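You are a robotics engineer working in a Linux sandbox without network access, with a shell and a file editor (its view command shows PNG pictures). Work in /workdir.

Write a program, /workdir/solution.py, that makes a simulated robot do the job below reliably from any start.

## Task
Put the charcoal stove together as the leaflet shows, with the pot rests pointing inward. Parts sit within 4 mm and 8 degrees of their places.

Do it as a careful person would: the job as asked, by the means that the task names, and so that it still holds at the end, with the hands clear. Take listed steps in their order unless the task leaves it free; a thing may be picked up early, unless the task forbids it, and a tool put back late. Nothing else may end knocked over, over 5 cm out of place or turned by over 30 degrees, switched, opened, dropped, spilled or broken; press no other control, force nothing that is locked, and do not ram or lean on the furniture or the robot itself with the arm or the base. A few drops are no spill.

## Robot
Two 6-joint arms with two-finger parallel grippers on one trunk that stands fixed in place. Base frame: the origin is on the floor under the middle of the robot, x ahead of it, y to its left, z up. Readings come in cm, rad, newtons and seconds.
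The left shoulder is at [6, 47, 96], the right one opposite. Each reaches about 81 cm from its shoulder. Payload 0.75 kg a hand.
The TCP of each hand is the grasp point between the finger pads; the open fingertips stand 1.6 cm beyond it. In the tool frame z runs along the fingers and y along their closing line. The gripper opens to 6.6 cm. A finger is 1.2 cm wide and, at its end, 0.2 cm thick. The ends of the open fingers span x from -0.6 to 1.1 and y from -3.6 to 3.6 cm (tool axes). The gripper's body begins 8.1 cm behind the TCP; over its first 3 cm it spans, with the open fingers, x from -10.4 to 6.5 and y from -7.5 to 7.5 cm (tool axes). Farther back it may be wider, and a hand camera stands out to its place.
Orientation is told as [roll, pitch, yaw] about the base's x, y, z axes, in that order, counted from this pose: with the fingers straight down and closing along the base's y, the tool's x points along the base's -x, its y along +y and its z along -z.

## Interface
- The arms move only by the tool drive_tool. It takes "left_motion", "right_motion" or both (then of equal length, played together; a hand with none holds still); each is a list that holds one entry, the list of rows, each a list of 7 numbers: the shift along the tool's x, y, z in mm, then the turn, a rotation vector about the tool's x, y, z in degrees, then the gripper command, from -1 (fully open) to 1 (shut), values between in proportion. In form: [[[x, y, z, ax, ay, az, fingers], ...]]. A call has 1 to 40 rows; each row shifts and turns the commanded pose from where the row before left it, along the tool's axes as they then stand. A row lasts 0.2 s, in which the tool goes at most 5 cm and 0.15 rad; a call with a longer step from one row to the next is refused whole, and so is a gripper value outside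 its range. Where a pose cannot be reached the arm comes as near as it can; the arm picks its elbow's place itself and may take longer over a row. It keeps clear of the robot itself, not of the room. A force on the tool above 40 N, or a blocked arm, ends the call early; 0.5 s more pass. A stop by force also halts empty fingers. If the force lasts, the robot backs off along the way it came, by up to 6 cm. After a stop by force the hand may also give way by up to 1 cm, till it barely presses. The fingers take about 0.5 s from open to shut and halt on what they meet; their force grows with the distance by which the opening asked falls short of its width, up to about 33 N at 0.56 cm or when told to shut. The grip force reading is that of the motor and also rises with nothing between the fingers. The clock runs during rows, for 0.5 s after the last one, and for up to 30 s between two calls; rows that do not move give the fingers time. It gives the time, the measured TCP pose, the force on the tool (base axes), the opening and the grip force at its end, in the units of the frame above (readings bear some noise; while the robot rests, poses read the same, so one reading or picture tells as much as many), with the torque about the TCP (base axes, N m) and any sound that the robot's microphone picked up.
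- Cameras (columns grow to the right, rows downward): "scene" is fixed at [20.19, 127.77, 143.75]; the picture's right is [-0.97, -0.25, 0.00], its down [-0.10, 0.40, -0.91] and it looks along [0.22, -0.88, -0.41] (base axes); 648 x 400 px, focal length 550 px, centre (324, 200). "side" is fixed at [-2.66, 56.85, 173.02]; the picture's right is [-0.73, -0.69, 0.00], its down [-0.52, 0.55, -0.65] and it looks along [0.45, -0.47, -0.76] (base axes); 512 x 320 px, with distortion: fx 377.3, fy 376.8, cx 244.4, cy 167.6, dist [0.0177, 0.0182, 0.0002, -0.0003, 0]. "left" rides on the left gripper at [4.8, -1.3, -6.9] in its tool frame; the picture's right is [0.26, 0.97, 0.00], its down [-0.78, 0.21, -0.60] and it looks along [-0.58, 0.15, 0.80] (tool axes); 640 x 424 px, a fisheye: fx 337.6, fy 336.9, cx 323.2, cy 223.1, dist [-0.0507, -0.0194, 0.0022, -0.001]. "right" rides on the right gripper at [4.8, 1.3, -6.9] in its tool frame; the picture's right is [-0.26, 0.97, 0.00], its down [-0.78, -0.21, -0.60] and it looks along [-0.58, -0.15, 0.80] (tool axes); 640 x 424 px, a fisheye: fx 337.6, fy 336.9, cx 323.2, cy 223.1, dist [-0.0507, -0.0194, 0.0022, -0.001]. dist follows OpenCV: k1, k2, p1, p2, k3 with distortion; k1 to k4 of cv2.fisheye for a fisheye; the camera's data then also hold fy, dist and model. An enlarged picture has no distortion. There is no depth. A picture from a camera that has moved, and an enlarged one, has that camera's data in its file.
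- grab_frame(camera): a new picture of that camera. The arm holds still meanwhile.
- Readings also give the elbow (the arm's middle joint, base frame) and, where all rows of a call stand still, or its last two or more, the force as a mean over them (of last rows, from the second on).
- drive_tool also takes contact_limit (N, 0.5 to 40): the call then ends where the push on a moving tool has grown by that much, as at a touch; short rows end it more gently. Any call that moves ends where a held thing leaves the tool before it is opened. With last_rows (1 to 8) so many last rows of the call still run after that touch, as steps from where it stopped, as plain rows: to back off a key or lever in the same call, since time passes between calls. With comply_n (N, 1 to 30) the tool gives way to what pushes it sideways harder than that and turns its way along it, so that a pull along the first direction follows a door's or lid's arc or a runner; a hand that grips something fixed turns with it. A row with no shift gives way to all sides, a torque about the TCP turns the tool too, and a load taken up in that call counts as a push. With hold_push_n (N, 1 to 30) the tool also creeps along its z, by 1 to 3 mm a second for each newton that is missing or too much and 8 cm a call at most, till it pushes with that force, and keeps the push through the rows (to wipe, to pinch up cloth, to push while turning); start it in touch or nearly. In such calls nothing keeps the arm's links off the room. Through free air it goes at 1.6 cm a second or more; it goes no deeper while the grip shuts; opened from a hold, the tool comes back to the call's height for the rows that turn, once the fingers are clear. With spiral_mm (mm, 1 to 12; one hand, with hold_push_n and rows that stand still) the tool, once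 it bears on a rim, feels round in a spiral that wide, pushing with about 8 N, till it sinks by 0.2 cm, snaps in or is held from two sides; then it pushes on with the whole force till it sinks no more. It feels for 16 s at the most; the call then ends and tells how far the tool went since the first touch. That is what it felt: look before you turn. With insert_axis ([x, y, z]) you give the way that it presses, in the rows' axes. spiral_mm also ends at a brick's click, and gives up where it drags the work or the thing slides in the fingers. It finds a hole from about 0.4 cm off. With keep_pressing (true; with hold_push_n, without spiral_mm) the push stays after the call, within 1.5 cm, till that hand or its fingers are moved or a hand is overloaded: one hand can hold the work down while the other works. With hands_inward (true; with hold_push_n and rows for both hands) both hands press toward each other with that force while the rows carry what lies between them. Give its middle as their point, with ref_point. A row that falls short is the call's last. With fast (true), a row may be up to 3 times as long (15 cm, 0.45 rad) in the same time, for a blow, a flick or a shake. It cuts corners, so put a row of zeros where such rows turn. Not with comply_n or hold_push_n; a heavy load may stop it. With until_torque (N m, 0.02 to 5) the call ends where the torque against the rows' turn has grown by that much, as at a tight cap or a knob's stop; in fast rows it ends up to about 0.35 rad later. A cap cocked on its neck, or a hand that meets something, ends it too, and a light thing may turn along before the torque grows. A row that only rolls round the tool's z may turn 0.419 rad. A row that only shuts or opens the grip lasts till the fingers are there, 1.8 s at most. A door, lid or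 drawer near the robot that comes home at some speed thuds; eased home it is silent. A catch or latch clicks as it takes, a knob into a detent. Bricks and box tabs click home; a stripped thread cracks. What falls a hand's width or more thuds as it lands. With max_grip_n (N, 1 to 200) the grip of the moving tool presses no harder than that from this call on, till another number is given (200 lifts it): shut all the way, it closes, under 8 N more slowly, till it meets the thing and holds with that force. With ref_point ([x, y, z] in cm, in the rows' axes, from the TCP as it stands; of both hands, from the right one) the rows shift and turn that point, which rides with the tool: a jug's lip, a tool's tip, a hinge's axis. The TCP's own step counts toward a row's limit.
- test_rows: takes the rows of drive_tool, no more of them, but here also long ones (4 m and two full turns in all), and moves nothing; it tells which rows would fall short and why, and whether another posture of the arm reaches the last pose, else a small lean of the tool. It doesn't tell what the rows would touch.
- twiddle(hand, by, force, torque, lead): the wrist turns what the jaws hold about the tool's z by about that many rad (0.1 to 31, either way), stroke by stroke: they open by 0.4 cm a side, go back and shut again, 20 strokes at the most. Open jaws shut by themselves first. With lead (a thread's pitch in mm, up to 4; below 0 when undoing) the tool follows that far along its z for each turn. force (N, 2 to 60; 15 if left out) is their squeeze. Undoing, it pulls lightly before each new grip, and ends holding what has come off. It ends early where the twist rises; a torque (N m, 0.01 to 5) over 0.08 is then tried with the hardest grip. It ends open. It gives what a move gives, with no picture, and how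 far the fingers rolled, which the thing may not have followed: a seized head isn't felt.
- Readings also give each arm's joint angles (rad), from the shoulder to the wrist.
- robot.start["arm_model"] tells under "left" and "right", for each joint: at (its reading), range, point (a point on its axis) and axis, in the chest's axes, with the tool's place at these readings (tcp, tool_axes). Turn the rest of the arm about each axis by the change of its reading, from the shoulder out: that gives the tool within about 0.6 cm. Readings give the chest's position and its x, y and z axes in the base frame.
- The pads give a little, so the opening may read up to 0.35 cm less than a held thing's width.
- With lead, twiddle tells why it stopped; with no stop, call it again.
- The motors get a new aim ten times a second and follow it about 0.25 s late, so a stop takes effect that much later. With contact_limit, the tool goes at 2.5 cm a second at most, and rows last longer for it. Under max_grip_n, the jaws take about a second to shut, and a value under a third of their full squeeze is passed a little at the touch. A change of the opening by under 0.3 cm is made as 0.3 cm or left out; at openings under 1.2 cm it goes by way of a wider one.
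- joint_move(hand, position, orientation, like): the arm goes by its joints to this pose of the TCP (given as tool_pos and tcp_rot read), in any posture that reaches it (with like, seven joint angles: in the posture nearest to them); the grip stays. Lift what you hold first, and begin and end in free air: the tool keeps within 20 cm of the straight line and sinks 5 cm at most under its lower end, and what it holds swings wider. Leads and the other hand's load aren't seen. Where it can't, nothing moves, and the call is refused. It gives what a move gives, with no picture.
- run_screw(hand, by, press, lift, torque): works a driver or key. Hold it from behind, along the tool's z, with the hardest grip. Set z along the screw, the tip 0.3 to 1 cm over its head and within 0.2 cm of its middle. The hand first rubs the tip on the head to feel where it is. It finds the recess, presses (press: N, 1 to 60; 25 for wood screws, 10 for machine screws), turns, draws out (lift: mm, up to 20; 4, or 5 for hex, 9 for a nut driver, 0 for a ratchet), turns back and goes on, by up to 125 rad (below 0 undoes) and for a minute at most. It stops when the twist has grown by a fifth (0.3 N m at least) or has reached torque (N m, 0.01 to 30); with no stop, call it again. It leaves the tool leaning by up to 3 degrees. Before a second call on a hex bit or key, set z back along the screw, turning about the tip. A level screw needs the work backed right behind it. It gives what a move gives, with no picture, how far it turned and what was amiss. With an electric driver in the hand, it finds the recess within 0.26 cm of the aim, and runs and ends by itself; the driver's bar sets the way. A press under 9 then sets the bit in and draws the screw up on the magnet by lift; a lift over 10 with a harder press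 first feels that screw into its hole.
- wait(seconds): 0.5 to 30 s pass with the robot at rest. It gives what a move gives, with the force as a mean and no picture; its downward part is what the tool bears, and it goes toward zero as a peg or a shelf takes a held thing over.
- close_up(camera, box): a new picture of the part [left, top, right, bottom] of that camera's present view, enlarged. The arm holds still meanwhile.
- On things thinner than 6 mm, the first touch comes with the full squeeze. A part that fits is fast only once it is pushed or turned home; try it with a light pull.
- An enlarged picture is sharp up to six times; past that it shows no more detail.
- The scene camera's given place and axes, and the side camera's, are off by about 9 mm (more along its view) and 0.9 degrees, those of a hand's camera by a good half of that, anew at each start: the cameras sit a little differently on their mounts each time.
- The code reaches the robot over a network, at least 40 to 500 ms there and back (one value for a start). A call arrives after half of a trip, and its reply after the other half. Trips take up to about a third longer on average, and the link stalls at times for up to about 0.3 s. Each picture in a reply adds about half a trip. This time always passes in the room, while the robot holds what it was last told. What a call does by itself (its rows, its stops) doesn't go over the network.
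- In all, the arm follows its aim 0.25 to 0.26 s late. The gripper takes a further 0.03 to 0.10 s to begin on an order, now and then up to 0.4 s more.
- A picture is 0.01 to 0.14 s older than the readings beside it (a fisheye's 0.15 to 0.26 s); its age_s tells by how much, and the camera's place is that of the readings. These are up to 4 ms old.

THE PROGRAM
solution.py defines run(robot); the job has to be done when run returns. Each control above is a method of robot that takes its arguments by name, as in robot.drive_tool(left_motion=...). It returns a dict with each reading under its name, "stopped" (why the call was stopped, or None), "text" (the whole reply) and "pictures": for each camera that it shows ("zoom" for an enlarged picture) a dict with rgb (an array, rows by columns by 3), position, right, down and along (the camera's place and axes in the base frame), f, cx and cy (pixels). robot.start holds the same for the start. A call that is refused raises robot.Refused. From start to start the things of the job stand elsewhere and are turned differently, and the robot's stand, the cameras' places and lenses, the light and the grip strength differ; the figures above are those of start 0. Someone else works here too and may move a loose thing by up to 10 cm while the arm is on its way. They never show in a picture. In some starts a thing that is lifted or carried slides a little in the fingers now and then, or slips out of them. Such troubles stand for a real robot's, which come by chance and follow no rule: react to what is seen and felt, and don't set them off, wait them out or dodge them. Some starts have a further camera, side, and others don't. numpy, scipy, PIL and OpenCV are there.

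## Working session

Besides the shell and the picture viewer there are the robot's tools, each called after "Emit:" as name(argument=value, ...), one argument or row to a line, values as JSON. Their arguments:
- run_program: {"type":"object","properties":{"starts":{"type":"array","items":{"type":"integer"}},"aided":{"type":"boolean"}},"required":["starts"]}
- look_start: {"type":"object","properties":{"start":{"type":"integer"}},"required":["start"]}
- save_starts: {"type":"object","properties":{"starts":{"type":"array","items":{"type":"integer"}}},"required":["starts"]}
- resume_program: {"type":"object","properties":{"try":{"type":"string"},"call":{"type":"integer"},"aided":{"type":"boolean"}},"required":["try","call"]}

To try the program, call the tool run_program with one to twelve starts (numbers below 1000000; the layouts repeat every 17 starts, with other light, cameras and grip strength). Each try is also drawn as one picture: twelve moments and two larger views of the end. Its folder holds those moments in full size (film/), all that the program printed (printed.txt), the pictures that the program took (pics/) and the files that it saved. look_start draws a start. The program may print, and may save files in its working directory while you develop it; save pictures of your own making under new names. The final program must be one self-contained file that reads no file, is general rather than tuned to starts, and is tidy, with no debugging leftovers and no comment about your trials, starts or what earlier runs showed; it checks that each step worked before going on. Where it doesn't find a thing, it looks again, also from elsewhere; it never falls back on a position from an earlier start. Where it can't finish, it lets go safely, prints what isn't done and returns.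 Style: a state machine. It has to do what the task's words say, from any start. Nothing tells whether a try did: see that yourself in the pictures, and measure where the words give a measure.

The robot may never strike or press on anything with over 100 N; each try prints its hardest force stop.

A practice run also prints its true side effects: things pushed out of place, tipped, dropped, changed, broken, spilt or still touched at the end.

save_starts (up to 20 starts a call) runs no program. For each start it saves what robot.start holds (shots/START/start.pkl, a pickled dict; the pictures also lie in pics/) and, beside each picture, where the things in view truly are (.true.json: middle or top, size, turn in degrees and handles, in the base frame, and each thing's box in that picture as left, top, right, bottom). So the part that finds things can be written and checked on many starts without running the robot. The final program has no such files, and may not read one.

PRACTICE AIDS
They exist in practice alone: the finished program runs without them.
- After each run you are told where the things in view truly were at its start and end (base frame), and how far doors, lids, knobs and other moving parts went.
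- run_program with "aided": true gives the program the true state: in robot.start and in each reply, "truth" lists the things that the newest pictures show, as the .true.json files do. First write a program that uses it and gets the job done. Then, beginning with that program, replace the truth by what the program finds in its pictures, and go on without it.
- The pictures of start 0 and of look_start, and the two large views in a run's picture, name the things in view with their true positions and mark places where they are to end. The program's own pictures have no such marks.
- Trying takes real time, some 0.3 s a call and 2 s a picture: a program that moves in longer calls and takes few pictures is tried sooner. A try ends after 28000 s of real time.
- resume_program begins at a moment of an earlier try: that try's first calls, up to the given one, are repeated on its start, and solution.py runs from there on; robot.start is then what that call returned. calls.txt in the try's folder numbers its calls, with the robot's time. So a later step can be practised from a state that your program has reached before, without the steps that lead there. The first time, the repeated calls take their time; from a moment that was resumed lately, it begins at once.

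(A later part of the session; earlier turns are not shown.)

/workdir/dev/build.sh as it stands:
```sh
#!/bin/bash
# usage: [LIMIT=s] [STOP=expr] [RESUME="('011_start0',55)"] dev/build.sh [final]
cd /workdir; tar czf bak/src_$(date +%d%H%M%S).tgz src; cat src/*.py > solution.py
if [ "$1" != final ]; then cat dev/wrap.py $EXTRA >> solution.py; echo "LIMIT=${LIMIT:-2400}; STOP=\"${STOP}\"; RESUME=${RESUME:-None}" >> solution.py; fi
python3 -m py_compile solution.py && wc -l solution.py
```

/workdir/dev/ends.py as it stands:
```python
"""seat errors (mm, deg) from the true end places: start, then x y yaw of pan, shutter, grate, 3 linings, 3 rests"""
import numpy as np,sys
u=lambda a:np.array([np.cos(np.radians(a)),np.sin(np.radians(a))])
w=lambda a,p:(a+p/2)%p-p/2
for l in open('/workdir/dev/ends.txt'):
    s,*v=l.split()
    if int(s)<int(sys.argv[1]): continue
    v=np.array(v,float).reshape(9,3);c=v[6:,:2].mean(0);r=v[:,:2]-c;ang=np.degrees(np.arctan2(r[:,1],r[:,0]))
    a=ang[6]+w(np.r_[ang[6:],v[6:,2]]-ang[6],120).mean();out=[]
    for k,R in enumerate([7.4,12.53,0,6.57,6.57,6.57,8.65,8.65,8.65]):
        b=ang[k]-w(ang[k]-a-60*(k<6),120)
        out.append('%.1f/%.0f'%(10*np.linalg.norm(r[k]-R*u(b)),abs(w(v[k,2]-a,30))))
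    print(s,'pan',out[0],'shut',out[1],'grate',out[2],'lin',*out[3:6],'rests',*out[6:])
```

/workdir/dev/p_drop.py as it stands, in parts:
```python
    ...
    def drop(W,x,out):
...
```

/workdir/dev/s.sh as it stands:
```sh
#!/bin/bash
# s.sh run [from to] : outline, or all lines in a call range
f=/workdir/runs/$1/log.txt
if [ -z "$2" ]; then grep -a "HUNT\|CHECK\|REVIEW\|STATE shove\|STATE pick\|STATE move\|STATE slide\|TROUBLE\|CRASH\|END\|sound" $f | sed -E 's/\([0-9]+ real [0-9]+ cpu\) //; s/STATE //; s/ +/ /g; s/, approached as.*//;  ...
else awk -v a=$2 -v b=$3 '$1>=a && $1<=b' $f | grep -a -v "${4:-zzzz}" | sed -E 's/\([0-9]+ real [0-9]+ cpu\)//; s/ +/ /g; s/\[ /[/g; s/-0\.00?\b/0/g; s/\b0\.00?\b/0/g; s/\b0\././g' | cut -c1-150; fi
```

Emit:
run_program(
  starts=[60,61,62,63,64,65,66,67,68,69,70,71],
)

```text
start 60: the program ran to its end; ended at 1264 s after 813 calls; force stops 0; side effects: none; picture: runs/038_start60/film.png
truly, at the start (base frame, cm): ash pan middle [32.2, -14.1, 75.2], turned 178.0 degrees; air shutter middle [37.0, -35.0, 78.9], turned -90.0 degrees; cast grate middle [33.7, 22.2, 75.2], turned -81.0 degrees; clay lining middle [59.7, 24.6, 77.8], turned 103.0 degrees; clay lining middle [62.4, 38.6, 77.8], turned -96.0 degrees; clay lining middle [36.3, 46.2, 77.8], turned 158.0 degrees; pot rest middle [53.4, -24.0, 78.5], turned 0.0 degrees; pot rest middle [53.4, -30.0, 78.5], turned 0.0 degrees; pot rest middle [53.4, -36.0, 78.5], turned 0.0 degrees; stove body middle [53.5, 0.0, 81.3], turned -90.0 degrees
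truly, at the end (base frame, cm): ash pan middle [31.1, -6.6, 77.4], turned -55.0 degrees; air shutter middle [27.1, -9.6, 79.9], turned 125.0 degrees; cast grate middle [37.2, -2.4, 83.2], turned 125.0 degrees; clay lining middle [43.1, -5.4, 86.4], turned -26.0 degrees; clay lining middle [31.9, -6.3, 86.4], turned -144.0 degrees; clay lining middle [36.5, 4.0, 86.4], turned 96.0 degrees; pot rest middle [44.3, 2.5, 88.7], turned 35.0 degrees; pot rest middle [38.0, -11.0, 88.7], turned -85.0 degrees; pot rest middle [29.4, 1.1, 88.7], turned 155.0 degrees
Trouble: the pot rest doesn't go in
Trouble: the pot rest doesn't go in
Trouble: the pot rest doesn't go in
The stove is put together.

start 61: the program ran to its end; ended at 837 s after 577 calls; force stops 0; side effects: none; picture: runs/038_start61/film.png
truly, at the start (base frame, cm): ash pan middle [34.0, -16.5, 75.2], turned -85.0 degrees; air shutter middle [37.0, -30.0, 78.9], turned -90.0 degrees; cast grate middle [30.5, 3.5, 75.2], turned -98.0 degrees; clay lining middle [60.5, 32.2, 77.8], turned -68.0 degrees; clay lining middle [45.6, 50.6, 77.8], turned 87.0 degrees; clay lining middle [39.0, 35.1, 77.8], turned -5.0 degrees; pot rest middle [53.4, -19.0, 78.5], turned 0.0 degrees; pot rest middle [53.4, -25.0, 78.5], turned 0.0 degrees; pot rest middle [53.4, -31.0, 78.5], turned 0.0 degrees; stove body middle [53.5, 5.0, 81.3], turned -90.0 degrees
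truly, at the end (base frame, cm): ash pan middle [30.5, -0.2, 77.4], turned -126.0 degrees; air shutter middle [26.6, 2.9, 79.9], turned 54.0 degrees; cast grate middle [36.6, -4.3, 83.2], turned 55.0 degrees; clay lining middle [35.9, -10.9, 86.4], turned -98.0 degrees; clay lining middle [31.3, -0.6, 86.4], turned 143.0 degrees; clay lining middle [42.5, -1.8, 86.4], turned 25.0 degrees; pot rest middle [28.7, -8.0, 88.7], turned -156.0 degrees; pot rest middle [43.5, -9.5, 88.7], turned -36.0 degrees; pot rest middle [37.4, 4.1, 88.7], turned 84.0 degrees
Trouble: the lining isn't where it was
The stove is put together.

start 62: the program ran to its end; ended at 812 s after 459 calls; force stops 0; side effects: none; picture: runs/038_start62/film.png
truly, at the start (base frame, cm): ash pan middle [39.6, -6.5, 75.2], turned -2.0 degrees; air shutter middle [42.0, -30.0, 78.9], turned -90.0 degrees; cast grate middle [35.9, 24.9, 75.2], turned -76.0 degrees; clay lining middle [63.1, 27.8, 77.8], turned 94.0 degrees; clay lining middle [53.3, 49.2, 77.8], turned -8.0 degrees; clay lining middle [34.8, 47.3, 77.8], turned 160.0 degrees; pot rest middle [58.4, -19.0, 78.5], turned 0.0 degrees; pot rest middle [58.4, -25.0, 78.5], turned 0.0 degrees; pot rest middle [58.4, -31.0, 78.5], turned 0.0 degrees; stove body middle [58.5, 5.0, 81.3], turned -90.0 degrees
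truly, at the end (base frame, cm): ash pan middle [34.2, -0.3, 77.4], turned -136.0 degrees; air shutter middle [30.7, 3.5, 79.9], turned -135.0 degrees; cast grate middle [39.4, -5.5, 83.2], turned 44.0 degrees; clay lining middle [45.5, -3.9, 86.4], turned 15.0 degrees; clay lining middle [37.6, -11.9, 86.4], turned -106.0 degrees; clay lining middle [34.7, -0.9, 86.4], turned 134.0 degrees; pot rest middle [31.1, -7.7, 88.7], turned -166.0 degrees; pot rest middle [45.4, -11.7, 88.7], turned -46.0 degrees; pot rest middle [41.7, 2.8, 88.7], turned 75.0 degrees
The stove is put together.

start 63: the program ran to its end; ended at 737 s after 482 calls; force stops 0; side effects: none; picture: runs/038_start63/film.png
truly, at the start (base frame, cm): ash pan middle [32.6, -12.7, 75.2], turned 169.0 degrees; air shutter middle [37.0, -35.0, 78.9], turned -90.0 degrees; cast grate middle [32.3, 20.8, 75.2], turned 4.0 degrees; clay lining middle [55.1, 19.1, 77.8], turned -90.0 degrees; clay lining middle [65.3, 37.5, 77.8], turned 71.0 degrees; clay lining middle [44.9, 44.7, 77.8], turned -93.0 degrees; pot rest middle [53.4, -24.0, 78.5], turned 0.0 degrees; pot rest middle [53.4, -30.0, 78.5], turned 0.0 degrees; pot rest middle [53.4, -36.0, 78.5], turned 0.0 degrees; stove body middle [53.5, 0.0, 81.3], turned -90.0 degrees
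truly, at the end (base frame, cm): ash pan middle [30.5, -1.7, 77.4], turned -134.0 degrees; air shutter middle [26.9, 2.0, 79.9], turned -134.0 degrees; cast grate middle [35.9, -6.6, 83.2], turned -134.0 degrees; clay lining middle [34.4, -12.8, 86.4], turned -105.0 degrees; clay lining middle [42.3, -5.1, 86.4], turned 15.0 degrees; clay lining middle [31.4, -2.2, 86.4], turned 136.0 degrees; pot rest middle [42.1, -12.6, 88.7], turned -44.0 degrees; pot rest middle [27.7, -9.1, 88.7], turned -164.0 degrees; pot rest middle [38.0, 1.7, 88.7], turned 76.0 degrees
The stove is put together.

start 64: the program ran to its end; ended at 711 s after 498 calls; force stops 0; side effects: none; picture: runs/038_start64/film.png
truly, at the start (base frame, cm): ash pan middle [35.7, -23.2, 75.2], turned -81.0 degrees; air shutter middle [37.0, -35.0, 78.9], turned -90.0 degrees; cast grate middle [39.3, 25.4, 75.2], turned -99.0 degrees; clay lining middle [56.7, 26.3, 77.8], turned 97.0 degrees; clay lining middle [51.0, 42.5, 77.8], turned 142.0 degrees; clay lining middle [31.2, 43.2, 77.8], turned 27.0 degrees; pot rest middle [53.4, -24.0, 78.5], turned 0.0 degrees; pot rest middle [53.4, -30.0, 78.5], turned 0.0 degrees; pot rest middle [53.4, -36.0, 78.5], turned 0.0 degrees; stove body middle [53.5, 0.0, 81.3], turned -90.0 degrees
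truly, at the end (base frame, cm): ash pan middle [29.4, -7.6, 77.4], turned -54.0 degrees; air shutter middle [25.3, -10.8, 79.9], turned 126.0 degrees; cast grate middle [35.4, -3.5, 83.2], turned 126.0 degrees; clay lining middle [34.8, 2.9, 86.4], turned 96.0 degrees; clay lining middle [41.5, -6.2, 86.4], turned -24.0 degrees; clay lining middle [30.1, -7.2, 86.4], turned -146.0 degrees; pot rest middle [36.4, -12.0, 88.7], turned -84.0 degrees; pot rest middle [27.6, 0.0, 88.7], turned 156.0 degrees; pot rest middle [42.4, 1.6, 88.7], turned 36.0 degrees
The stove is put together.

start 65: the program ran to its end; ended at 851 s after 587 calls; force stops 0; side effects: none; picture: runs/038_start65/film.png
truly, at the start (base frame, cm): ash pan middle [63.1, -34.0, 75.2], turned 2.0 degrees; air shutter middle [37.0, -35.0, 78.9], turned -90.0 degrees; cast grate middle [31.0, 7.3, 75.2], turned -105.0 degrees; clay lining middle [65.5, 23.9, 77.8], turned 100.0 degrees; clay lining middle [53.6, 39.7, 77.8], turned 51.0 degrees; clay lining middle [33.2, 36.9, 77.8], turned -115.0 degrees; pot rest middle [53.4, -24.0, 78.5], turned 0.0 degrees; pot rest middle [53.4, -30.0, 78.5], turned 0.0 degrees; pot rest middle [53.4, -36.0, 78.5], turned 0.0 degrees; stove body middle [53.5, 0.0, 81.3], turned -90.0 degrees
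truly, at the end (base frame, cm): ash pan middle [30.5, -2.9, 77.4], turned -135.0 degrees; air shutter middle [26.8, 0.7, 79.9], turned 45.0 degrees; cast grate middle [35.6, -8.3, 83.2], turned -136.0 degrees; clay lining middle [41.8, -6.6, 86.4], turned 15.0 degrees; clay lining middle [31.2, -3.7, 86.4], turned 135.0 degrees; clay lining middle [34.0, -14.5, 86.4], turned -105.0 degrees; pot rest middle [27.3, -10.4, 88.7], turned -165.0 degrees; pot rest middle [41.6, -14.3, 88.7], turned -45.0 degrees; pot rest middle [37.9, 0.1, 88.7], turned 75.0 degrees
The stove is put together.

start 66: the program ran to its end; ended at 923 s after 619 calls; force stops 0; side effects: none; picture: runs/038_start66/film.png
truly, at the start (base frame, cm): ash pan middle [40.0, -32.2, 75.2], turned -173.0 degrees; air shutter middle [47.0, -40.0, 78.9], turned -90.0 degrees; cast grate middle [40.7, -8.1, 75.2], turned -69.0 degrees; clay lining middle [63.2, 17.9, 77.8], turned -68.0 degrees; clay lining middle [59.1, 35.7, 77.8], turned -143.0 degrees; clay lining middle [42.6, 20.5, 77.8], turned 19.0 degrees; pot rest middle [63.4, -29.0, 78.5], turned 0.0 degrees; pot rest middle [63.4, -35.0, 78.5], turned 0.0 degrees; pot rest middle [63.4, -41.0, 78.5], turned 0.0 degrees; stove body middle [63.5, -5.0, 81.3], turned -90.0 degrees
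truly, at the end (base frame, cm): ash pan middle [37.8, -9.4, 77.4], turned -72.0 degrees; air shutter middle [33.1, -11.1, 79.9], turned -72.0 degrees; cast grate middle [44.8, -7.3, 83.2], turned 108.0 degrees; clay lining middle [38.6, -9.3, 86.4], turned -164.0 degrees; clay lining middle [46.1, -1.0, 86.4], turned 80.0 degrees; clay lining middle [49.7, -11.4, 86.4], turned -43.0 degrees; pot rest middle [43.0, -15.7, 88.7], turned -102.0 degrees; pot rest middle [38.4, -1.6, 88.7], turned 138.0 degrees; pot rest middle [53.0, -4.6, 88.7], turned 18.0 degrees
The stove is put together.

start 67: the program ran to its end; ended at 1221 s after 759 calls; force stops 0; side effects: none; picture: runs/038_start67/film.png
truly, at the start (base frame, cm): ash pan middle [38.5, -9.5, 75.2], turned 6.0 degrees; air shutter middle [42.0, -30.0, 78.9], turned -90.0 degrees; cast grate middle [35.8, 14.4, 75.2], turned 142.0 degrees; clay lining middle [67.8, 26.9, 77.8], turned -92.0 degrees; clay lining middle [60.0, 37.8, 77.8], turned -84.0 degrees; clay lining middle [46.7, 56.0, 77.8], turned 22.0 degrees; pot rest middle [58.4, -19.0, 78.5], turned 0.0 degrees; pot rest middle [58.4, -25.0, 78.5], turned 0.0 degrees; pot rest middle [58.4, -31.0, 78.5], turned 0.0 degrees; stove body middle [58.5, 5.0, 81.3], turned -90.0 degrees
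truly, at the end (base frame, cm): ash pan middle [32.2, -8.2, 77.4], turned -90.0 degrees; air shutter middle [27.1, -8.0, 79.9], turned -90.0 degrees; cast grate middle [39.5, -8.0, 83.2], turned -90.0 degrees; clay lining middle [42.9, -13.8, 86.4], turned -59.0 degrees; clay lining middle [33.1, -7.9, 86.4], turned -180.0 degrees; clay lining middle [42.7, -2.5, 86.4], turned 59.0 degrees; pot rest middle [35.2, -15.6, 88.7], turned -120.0 degrees; pot rest middle [35.3, -0.7, 88.7], turned 120.0 degrees; pot rest middle [48.1, -8.2, 88.7], turned 0.0 degrees
Trouble: the grate isn't where it was
Trouble: the pot rest doesn't go in
The stove is put together.

start 68: the program ran to its end; ended at 801 s after 582 calls; force stops 0; side effects: none; picture: runs/038_start68/film.png
truly, at the start (base frame, cm): ash pan middle [33.1, -22.0, 75.2], turned -1.0 degrees; air shutter middle [42.0, -35.0, 78.9], turned -90.0 degrees; cast grate middle [37.4, 14.5, 75.2], turned 84.0 degrees; clay lining middle [54.5, 24.5, 77.8], turned 79.0 degrees; clay lining middle [69.0, 43.4, 77.8], turned -84.0 degrees; clay lining middle [42.0, 40.3, 77.8], turned 31.0 degrees; pot rest middle [58.4, -24.0, 78.5], turned 0.0 degrees; pot rest middle [58.4, -30.0, 78.5], turned 0.0 degrees; pot rest middle [58.4, -36.0, 78.5], turned 0.0 degrees; stove body middle [58.5, 0.0, 81.3], turned -90.0 degrees
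truly, at the end (base frame, cm): ash pan middle [32.8, -8.4, 77.4], turned -54.0 degrees; air shutter middle [28.8, -11.3, 79.9], turned 126.0 degrees; cast grate middle [38.9, -3.9, 83.2], turned -54.0 degrees; clay lining middle [38.1, 2.8, 86.4], turned 95.0 degrees; clay lining middle [33.6, -7.8, 86.4], turned -143.0 degrees; clay lining middle [44.6, -6.6, 86.4], turned -24.0 degrees; pot rest middle [39.7, -12.4, 88.7], turned -84.0 degrees; pot rest middle [31.0, -0.4, 88.7], turned 156.0 degrees; pot rest middle [45.8, 1.2, 88.7], turned 36.0 degrees
Trouble: stopped in row 7 (left hand): the held thing left the tool; the commanded pose is now the measured one
The stove is put together.

start 69: the program ran to its end; ended at 602 s after 450 calls; force stops 0; side effects: none; picture: runs/038_start69/film.png
truly, at the start (base frame, cm): ash pan middle [34.6, -10.7, 75.2], turned 177.0 degrees; air shutter middle [37.0, -35.0, 78.9], turned -90.0 degrees; cast grate middle [32.5, 16.6, 75.2], turned -100.0 degrees; clay lining middle [51.5, 22.4, 77.8], turned -96.0 degrees; clay lining middle [55.3, 42.3, 77.8], turned -18.0 degrees; clay lining middle [36.7, 50.2, 77.8], turned -50.0 degrees; pot rest middle [53.4, -24.0, 78.5], turned 0.0 degrees; pot rest middle [53.4, -30.0, 78.5], turned 0.0 degrees; pot rest middle [53.4, -36.0, 78.5], turned 0.0 degrees; stove body middle [53.5, 0.0, 81.3], turned -90.0 degrees
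truly, at the end (base frame, cm): ash pan middle [29.7, -8.2, 77.4], turned -54.0 degrees; air shutter middle [25.6, -11.1, 79.9], turned 125.0 degrees; cast grate middle [36.0, -4.0, 83.2], turned -54.0 degrees; clay lining middle [35.3, 2.5, 86.4], turned 94.0 degrees; clay lining middle [30.5, -7.7, 86.4], turned -146.0 degrees; clay lining middle [41.9, -6.8, 86.4], turned -24.0 degrees; pot rest middle [36.5, -12.6, 88.7], turned -85.0 degrees; pot rest middle [27.9, -0.5, 88.7], turned 155.0 degrees; pot rest middle [42.8, 0.9, 88.7], turned 35.0 degrees
The stove is put together.

start 70: the program ran to its end; ended at 881 s after 620 calls; force stops 0; side effects: none; picture: runs/038_start70/film.png
truly, at the start (base frame, cm): ash pan middle [36.7, -26.6, 75.2], turned -77.0 degrees; air shutter middle [42.0, -40.0, 78.9], turned -90.0 degrees; cast grate middle [38.2, 13.1, 75.2], turned -49.0 degrees; clay lining middle [64.2, 14.3, 77.8], turned -88.0 degrees; clay lining middle [61.5, 34.3, 77.8], turned 72.0 degrees; clay lining middle [37.8, 36.0, 77.8], turned -1.0 degrees; pot rest middle [58.4, -29.0, 78.5], turned 0.0 degrees; pot rest middle [58.4, -35.0, 78.5], turned 0.0 degrees; pot rest middle [58.4, -41.0, 78.5], turned 0.0 degrees; stove body middle [58.5, -5.0, 81.3], turned -90.0 degrees
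truly, at the end (base frame, cm): ash pan middle [34.2, -2.6, 77.4], turned -136.0 degrees; air shutter middle [30.6, 1.0, 79.9], turned -135.0 degrees; cast grate middle [39.3, -7.9, 83.2], turned 44.0 degrees; clay lining middle [37.5, -14.4, 86.4], turned -104.0 degrees; clay lining middle [34.5, -3.2, 86.4], turned 133.0 degrees; clay lining middle [45.7, -6.4, 86.4], turned 13.0 degrees; pot rest middle [30.9, -10.2, 88.7], turned -166.0 degrees; pot rest middle [45.2, -14.1, 88.7], turned -46.0 degrees; pot rest middle [41.5, 0.3, 88.7], turned 74.0 degrees
Trouble: the ash pan isn't where it was
Trouble: stopped in row 6 (right hand): the held thing left the tool; the commanded pose is now the measured one
Trouble: stopped in row 5 (right hand): the held thing left the tool; the commanded pose is now the measured one
The stove is put together.

start 71: the program ran to its end; ended at 676 s after 491 calls; force stops 0; side effects: none; picture: runs/038_start71/film.png
truly, at the start (base frame, cm): ash pan middle [38.6, -24.8, 75.2], turned -88.0 degrees; air shutter middle [37.0, -40.0, 78.9], turned -90.0 degrees; cast grate middle [31.4, 0.7, 75.2], turned -154.0 degrees; clay lining middle [61.6, 21.3, 77.8], turned -65.0 degrees; clay lining middle [46.4, 32.2, 77.8], turned -176.0 degrees; clay lining middle [32.3, 27.2, 77.8], turned -33.0 degrees; pot rest middle [53.4, -29.0, 78.5], turned 0.0 degrees; pot rest middle [53.4, -35.0, 78.5], turned 0.0 degrees; pot rest middle [53.4, -41.0, 78.5], turned 0.0 degrees; stove body middle [53.5, -5.0, 81.3], turned -90.0 degrees
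truly, at the end (base frame, cm): ash pan middle [29.2, -0.7, 77.4], turned -126.0 degrees; air shutter middle [25.0, 2.2, 79.9], turned -126.0 degrees; cast grate middle [35.0, -5.1, 83.2], turned 53.0 degrees; clay lining middle [34.1, -11.7, 86.4], turned -99.0 degrees; clay lining middle [29.7, -1.2, 86.4], turned 145.0 degrees; clay lining middle [40.9, -2.6, 86.4], turned 24.0 degrees; pot rest middle [41.9, -10.2, 88.7], turned -36.0 degrees; pot rest middle [27.1, -8.6, 88.7], turned -156.0 degrees; pot rest middle [35.9, 3.4, 88.7], turned 84.0 degrees
Trouble: the grate isn't where it was
The stove is put together.
```

```bash
cd /workdir && cat >> dev/ends.txt <<'E'
60 31.1 -6.6 -55 27.1 -9.6 125 37.2 -2.4 125 43.1 -5.4 -26 31.9 -6.3 -144 36.5 4.0 96 44.3 2.5 35 38.0 -11.0 -85 29.4 1.1 155
61 30.5 -0.2 -126 26.6 2.9 54 36.6 -4.3 55 35.9 -10.9 -98 31.3 -0.6 143 42.5 -1.8 25 28.7 -8.0 -156 43.5 -9.5 -36 37.4 4.1 84
62 34.2 -0.3 -136 30.7 3.5 -135 39.4 -5.5 44 45.5 -3.9 15 37.6 -11.9 -106 34.7 -0.9 134 31.1 -7.7 -166 45.4 -11.7 -46 41.7 2.8 75
63 30.5 -1.7 -134 26.9 2.0 -134 35.9 -6.6 -134 34.4 -12.8 -105 42.3 -5.1 15 31.4 -2.2 136 42.1 -12.6 -44 27.7 -9.1 -164 38.0 1.7 76
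64 29.4 -7.6 -54 25.3 -10.8 126 35.4 -3.5 126 34.8 2.9 96 41.5 -6.2 -24 30.1 -7.2 -146 36.4 -12.0 -84 27.6 0.0 156 42.4 1.6 36
65 30.5 -2.9 -135 26.8 0.7 45 35.6 -8.3 -136 41.8 -6.6 15 31.2 -3.7 135 34.0 -14.5 -105 27.3 -10.4 -165 41.6 -14.3 -45 37.9 0.1 75
66 37.8 -9.4 -72 33.1 -11.1 -72 44.8 -7.3 108 38.6 -9.3 -164 46.1 -1.0 80 49.7 -11.4 -43 43.0 -15.7 -102 38.4 -1.6 138 53.0 -4.6 18
67 32.2 -8.2 -90 27.1 -8.0 -90 39.5 -8.0 -90 42.9 -13.8 -59 33.1 -7.9 -180 42.7 -2.5 59 35.2 -15.6 -120 35.3 -0.7 120 48.1 -8.2 0
68 32.8 -8.4 -54 28.8 -11.3 126 38.9 -3.9 -54 38.1 2.8 95 33.6 -7.8 -143 44.6 -6.6 -24 39.7 -12.4 -84 31.0 -0.4 156 45.8 1.2 36
69 29.7 -8.2 -54 25.6 -11.1 125 36.0 -4.0 -54 35.3 2.5 94 30.5 -7.7 -146 41.9 -6.8 -24 36.5 -12.6 -85 27.9 -0.5 155 42.8 0.9 35
70 34.2 -2.6 -136 30.6 1.0 -135 39.3 -7.9 44 37.5 -14.4 -104 34.5 -3.2 133 45.7 -6.4 13 30.9 -10.2 -166 45.2 -14.1 -46 41.5 0.3 74
71 29.2 -0.7 -126 25.0 2.2 -126 35.0 -5.1 53 34.1 -11.7 -99 29.7 -1.2 145 40.9 -2.6 24 41.9 -10.2 -36 27.1 -8.6 -156 35.9 3.4 84
E
dev/py ends.py 60
```

```text
60 pan 1.5/0 shut 1.4/0 grate 0.7/0 lin 1.9/1 0.7/1 1.7/1 rests 0.1/0 0.8/0 0.7/0
61 pan 0.8/0 shut 2.2/0 grate 1.8/1 lin 1.1/2 0.9/1 0.3/1 rests 0.6/0 0.6/0 0.4/0
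62 pan 0.6/0 shut 1.1/1 grate 0.3/0 lin 2.6/1 0.5/0 1.2/0 rests 0.8/0 0.5/0 0.3/1
63 pan 1.9/0 shut 0.2/0 grate 0.7/0 lin 2.5/1 2.6/1 2.2/0 rests 0.9/0 0.8/0 0.3/0
64 pan 2.4/0 shut 0.7/0 grate 0.7/0 lin 1.7/0 0.8/0 1.5/2 rests 0.7/0 0.6/0 0.6/0
65 pan 1.3/0 shut 0.3/0 grate 1.0/1 lin 1.7/0 2.8/0 1.3/0 rests 0.6/0 1.0/0 0.6/0
66 pan 2.0/0 shut 2.3/0 grate 0.0/0 lin 0.6/2 1.4/2 2.9/1 rests 0.6/0 0.9/0 0.3/0
67 pan 0.9/0 shut 1.6/0 grate 1.7/0 lin 1.2/1 2.8/0 1.3/1 rests 0.5/0 0.8/0 0.8/0
68 pan 1.9/0 shut 1.3/0 grate 0.7/0 lin 1.4/1 1.1/1 2.4/0 rests 0.8/0 0.9/0 0.4/0
69 pan 1.3/1 shut 2.1/0 grate 2.7/1 lin 1.6/1 2.0/1 2.1/1 rests 0.8/0 0.7/0 0.1/0
70 pan 2.0/0 shut 1.6/1 grate 1.4/0 lin 1.1/2 1.5/1 1.4/1 rests 1.0/0 1.0/0 0.5/0
71 pan 2.2/0 shut 1.6/0 grate 0.5/1 lin 1.7/3 0.7/1 1.5/0 rests 0.6/0 0.6/0 0.7/0
```

View /workdir/runs/038_start60/film.png

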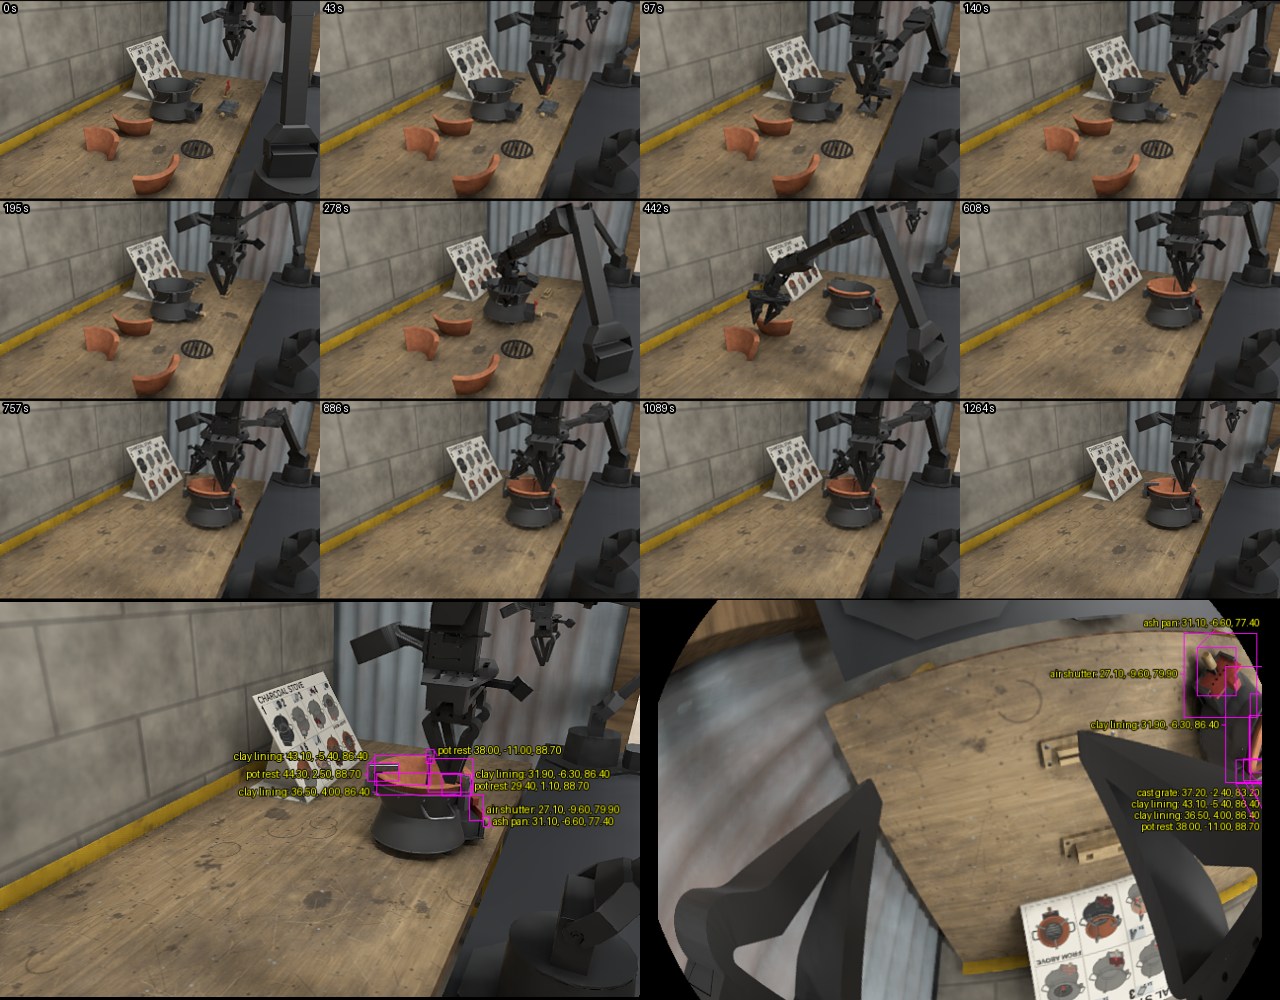

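```bash
cd /workdir && LIMIT=3600 dev/build.sh && sed -n 1,3p runs/038_start60/calls.txt | cut -c1-200; ls runs/038_start60/pics | wc -l
```

```text
2552 solution.py
1 4.0 s drive_tool
2 4.4 s grab_frame
3 5.2 s grab_frame
744
```

Emit:
run_program(
  starts=[60,67],
  aided=true,
)

```text
start 60: the program ran to its end; ended at 1164 s after 724 calls; force stops 0; side effects: none; picture: runs/039_start60/film.png
truly, at the start (base frame, cm): ash pan middle [32.2, -14.1, 75.2], turned 178.0 degrees; air shutter middle [37.0, -35.0, 78.9], turned -90.0 degrees; cast grate middle [33.7, 22.2, 75.2], turned -81.0 degrees; clay lining middle [59.7, 24.6, 77.8], turned 103.0 degrees; clay lining middle [62.4, 38.6, 77.8], turned -96.0 degrees; clay lining middle [36.3, 46.2, 77.8], turned 158.0 degrees; pot rest middle [53.4, -24.0, 78.5], turned 0.0 degrees; pot rest middle [53.4, -30.0, 78.5], turned 0.0 degrees; pot rest middle [53.4, -36.0, 78.5], turned 0.0 degrees; stove body middle [53.5, 0.0, 81.3], turned -90.0 degrees
truly, at the end (base frame, cm): ash pan middle [30.0, -7.3, 77.4], turned -54.0 degrees; air shutter middle [26.0, -10.3, 79.9], turned 126.0 degrees; cast grate middle [36.0, -3.1, 83.2], turned 126.0 degrees; clay lining middle [41.9, -6.0, 86.4], turned -24.0 degrees; clay lining middle [30.8, -7.0, 86.4], turned -143.0 degrees; clay lining middle [35.5, 3.2, 86.4], turned 96.0 degrees; pot rest middle [43.1, 1.8, 88.7], turned 36.0 degrees; pot rest middle [36.9, -11.7, 88.7], turned -84.0 degrees; pot rest middle [28.3, 0.4, 88.7], turned 156.0 degrees
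Trouble: the pot rest doesn't go in
Trouble: the pot rest doesn't go in
The stove is put together.

start 67: the program ran to its end; ended at 2358 s after 1712 calls; force stops 0; side effects: none; picture: runs/039_start67/film.png
truly, at the start (base frame, cm): ash pan middle [38.5, -9.5, 75.2], turned 6.0 degrees; air shutter middle [42.0, -30.0, 78.9], turned -90.0 degrees; cast grate middle [35.8, 14.4, 75.2], turned 142.0 degrees; clay lining middle [67.8, 26.9, 77.8], turned -92.0 degrees; clay lining middle [60.0, 37.8, 77.8], turned -84.0 degrees; clay lining middle [46.7, 56.0, 77.8], turned 22.0 degrees; pot rest middle [58.4, -19.0, 78.5], turned 0.0 degrees; pot rest middle [58.4, -25.0, 78.5], turned 0.0 degrees; pot rest middle [58.4, -31.0, 78.5], turned 0.0 degrees; stove body middle [58.5, 5.0, 81.3], turned -90.0 degrees
truly, at the end (base frame, cm): ash pan middle [32.5, -8.4, 77.4], turned -91.0 degrees; air shutter middle [27.5, -8.0, 79.9], turned -91.0 degrees; cast grate middle [40.0, -8.5, 83.2], turned 89.0 degrees; clay lining middle [43.0, -14.0, 86.4], turned -62.0 degrees; clay lining middle [33.6, -8.2, 86.4], turned 179.0 degrees; clay lining middle [43.2, -2.6, 86.4], turned 61.0 degrees; pot rest middle [35.5, -15.7, 88.7], turned -121.0 degrees; pot rest middle [35.7, -0.8, 88.7], turned 119.0 degrees; pot rest middle [48.5, -8.4, 88.7], turned -1.0 degrees
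Trouble: the lining isn't where it was
Trouble: the pot rest doesn't go in
Trouble: the pot rest doesn't go in
Trouble: the pot rest doesn't go in
Trouble: the pot rest doesn't go in
Trouble: the pot rest doesn't go in
Trouble: the pot rest doesn't go in
Trouble: the pot rest doesn't go in
Trouble: the pot rest doesn't go in
Trouble: the pot rest doesn't go in
Trouble: the pot rest doesn't go in
Trouble: the pot rest doesn't go in
Trouble: the pot rest doesn't go in
The stove is put together.
```

```bash
cd /workdir && for s in 60 67; do grep -a "pot rest.*cost\|CHECK pot\|TROUBLE" runs/039_start$s/log.txt | sed -E 's/\([0-9]+ real [0-9]+ cpu\) //; s/STATE //; s/ +/ /g; s/TROUBLE the pot rest doesn.t go in/NO/' | cut -c1-110; done
```

```text
302 568s pick pot rest right to body [-4. -8. 15.] cost 0.4 at [ 52.6 -31.1 78.3] tilt 13 [-1.2 0. 6.9]
337 626s CHECK pot rest 2 [-0.13 -0.05 -0.08|0.8 -2.2 0.0]
337 626s pick pot rest right to body [-4. 8. 15.] cost 1.0 at [ 52.4 -37.1 78.4] tilt 12 [-1.2 0. 6.9]
375 690s CHECK pot rest 1 [-0.07 -0.01 0.00|0.5 -1.1 -0.4]
375 690s CHECK pot rest 2 [-0.12 -0.04 0.05|0.8 -1.9 -0.1]
375 690s pick pot rest right to body [ 9. 0. 15.] cost 1.8 at [ 52.6 -25.1 78.5] tilt 23 [-3.1 0. 6.8]
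484 837s NO
569 942s NO
661 1061s pick pot rest right to body [ 9. 0. 15.] cost 2.1 at [ 52.5 -25. 78.3] tilt 22 [-1.4 0. 6.8]
716 1140s CHECK pot rest 1 [-0.06 0.04 0.03|-0.0 -1.0 -0.6]
716 1140s CHECK pot rest 2 [-0.12 -0.02 -0.03|0.5 -2.1 -0.1]
716 1140s CHECK pot rest 0 [-0.06 0.01 -0.27|0.0 -1.1 -0.4]
298 560s TROUBLE the lining isn't where it was
378 699s pick pot rest right to body [-4. 8. 15.] cost 1.3 at [ 58.7 -25.2 78.3] tilt 23 [-1.4 0. 6.8]
446 800s CHECK pot rest 1 [-0.05 -0.02 -0.01|0.8 -0.9 -0.7]
446 800s pick pot rest right to body [ 9. 0. 15.] cost 1.4 at [ 58.7 -31.2 78.2] tilt 22 [-1.4 0. 6.8]
559 943s NO
636 1036s NO
739 1160s NO
824 1259s NO
919 1371s NO
1010 1479s NO
1109 1594s NO
1200 1702s NO
1321 1841s NO
1418 1954s NO
1519 2071s NO
1616 2185s NO
1628 2212s pick pot rest right to body [-4. -8. 15.] cost 3.5 at [ 58.8 -19.2 78.3] tilt 3 [-2.8 0. 7. ]
1663 2267s CHECK pot rest 1 [-0.06 -0.05 -0.06|1.1 -1.0 -0.5]
1663 2267s CHECK pot rest 2 [-0.14 -0.01 -0.13|0.6 -2.3 -0.3]
1663 2267s pick pot rest right to body [ 9. 0. 15.] cost 6.7 at [ 51.9 -42.4 76.9] tilt 60 [-3.3 0. 6.6]
1704 2334s CHECK pot rest 0 [-0.04 0.02 -0.10|-0.4 -0.7 0.2]
1704 2334s CHECK pot rest 1 [-0.03 -0.04 -0.10|1.4 -0.7 -0.8]
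1704 2334s CHECK pot rest 2 [-0.16 -0.01 -0.08|0.6 -2.5 -0.2]
```

```bash
cd /workdir && dev/s.sh 039_start67 458 496 "STATE" | sed 's/see r //; s/True //' | cut -c1-110 | grep -v "move r" | head -75; cat dev/show.py
```

```text
458 823s pot rest [.9] [-.05 0 -.01|-.2 .5 .1] 
458 823s off beside .14 short .05
459 825s fingers [('r', 0, 1.13, 32.6)]
461 827s pot rest [.9] [-.08 .01 -.05|0 1.9 -.1] grip[-.17 0 .14|0 -2.1 .1]
463 833s pot rest [.83] [-.01 0 -.01|0 -.1 0] grip[-.19 -.01 .14|0 -2.0 .1]
463 833s body [.76] [-.04 .03 .01|0 .1 -.1] 
465 836s pot rest [.87] [-.01 0 0|.1 .1 0] grip[-.19 -.01 .14|.1 -2.0 .1]
465 836s body [.75] [.05 .02 0|-.1 -.2 -.1] 
467 838s pot rest [.87] [0 -.02 0|-.3 0 0] grip[-.19 0 .14|-.1 -2.0 0]
467 838s body [.68] [-.01 -.07 -.02|-.1 0 0] 
469 841s pot rest [.89] [0 -.01 0|-.1 0 0] grip[-.20 -.01 .14|-.2 -2.0 -.1]
469 841s body [.77] [-.03 0 0|-.1 0 0] 
469 841s off beside .21 short .78
471 843s pot rest [.87] [0 0 0|-.1 0 0] grip[-.20 0 .13|-.3 -2.0 -.1]
471 843s body [.73] [0 -.02 -.02|-.1 -.1 .1] 
471 843s off beside .11 short -.02
473 845s pot rest [.88] [0 0 0|.1 0 0] grip[-.20 -.01 .13|-.2 -2.0 -.1]
473 845s body [.74] [-.01 -.01 0|0 0 .1] 
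473 845s off beside .12 short .01
475 847s pot rest [.89] [0 0 0|.1 0 0] grip[-.20 0 .13|-.1 -2.0 0]
475 847s body [.74] [.02 .01 -.02|0 -.1 0] 
475 847s off beside .21 short -.07
477 849s pot rest [.88] [0 0 0|0 0 0] grip[-.20 0 .13|-.2 -2.0 -.1]
477 849s body [.71] [.01 -.01 .01|0 0 0] 
477 849s off beside .06 short .04
479 852s pot rest [.9] [.01 0 0|0 -.1 0] grip[-.20 0 .13|-.1 -1.9 -.1]
479 852s body [.74] [.01 -.01 -.01|0 -.1 .1] 
479 852s off beside .11 short .04
481 854s pot rest [.89] [0 0 .01|0 0 -.1] grip[-.20 0 .13|-.1 -1.9 0]
481 854s body [.71] [-.01 0 .01|0 0 0] 
481 854s off beside .33 short 1.14
483 857s pot rest [.87] [0 .01 .01|.3 .1 -.1] grip[-.19 0 .12|.1 -2.0 .2]
483 857s body [.69] [-.02 .03 0|0 0 0] 
483 857s off beside .26 short .48
485 859s pot rest [.88] [0 0 0|0 0 .1] grip[-.19 -.01 .12|.1 -2.0 .1]
485 859s body [.72] [0 -.01 -.01|0 0 0] 
485 859s off beside .12 short -.22
487 861s pot rest [.87] [0 0 0|-.1 0 0] grip[-.19 -.01 .12|.1 -2.0 .1]
487 861s body [.73] [0 -.01 0|0 0 0] 
487 861s off beside .19 short -.08
489 863s pot rest [.88] [0 0 0|0 0 0] grip[-.19 -.01 .12|.1 -2.0 .1]
489 863s body [.67] [.01 -.01 -.01|0 -.1 0] 
489 863s off beside .02 short .08
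491 866s pot rest [.87] [.01 0 0|0 -.1 0] grip[-.19 -.01 .12|.1 -1.9 .1]
491 866s body [.74] [-.04 -.02 -.01|0 0 0] 
491 866s off beside .17 short .09
493 868s pot rest [.87] [0 0 0|0 0 0] grip[-.19 -.01 .12|.1 -2.0 .1]
493 868s body [.79] [.01 -.01 -.01|0 0 0] 
493 868s off beside .29 short 1.20
495 870s pot rest [.88] [-.01 0 0|0 .1 0] grip[-.20 0 .12|.1 -2.0 .1]
495 870s body [.71] [-.02 -.01 -.01|0 0 .1] 
495 870s off beside .15 short .61
"""show.py run cols scale n[:x0,y0,x1,y1][b|c|r] ...   (b: before, c: colours, r: raw)"""
from lib import *
import re
run,cols,sc=sys.argv[1],int(sys.argv[2]),float(sys.argv[3]);R=records(run);ims=[]
for a in sys.argv[4:]:
    if '_' in a: R=records(a);continue
    n,crop,mode=re.match(r'(\d+)(?::([\d,]+))?(\w*)',a).groups();n=max(k for k in R if k<=int(n) and 'pic' in R[k]);rec=R[n];v=view_of(rec)
    h,op,cam,T,things=rec['before' if mode=='b' or 'after' not in rec else 'after'];im=bright(v,sc)
    if mode=='c': im=cv2.resize(np.array([[200,180,120],[90,90,255],[255,0,0]],np.uint8)[v.colours]*~v.covered[...,None],None,fx=sc,fy=sc)
    elif mode!='r':
        tri=[apply(T,kind_of(k,r).shape.triangles) for k,r,T in things]
        for i,(k,r,T) in enumerate(things): draw(im,v,kind_of(k,r).shape,T,np.concatenate([NONE]+tri[:i]+tri[i+1:]),(0,255,0) if k=='body' else (0,255,255))
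    if crop: x0,y0,x1,y1=(int(int(c)*sc) for c in crop.split(','));im=im[y0:y1,x0:x1].copy()
    cv2.putText(im,f'{n} {h[0]}',(4,16),0,.55,(255,255,0),1);ims.append(im)
mont(ims,cols,'/workdir/pics/a.png')
```

```bash
cd /workdir && dev/py show.py 039_start67 2 1 467 467r 481 481r
```

```text
(no output)
```

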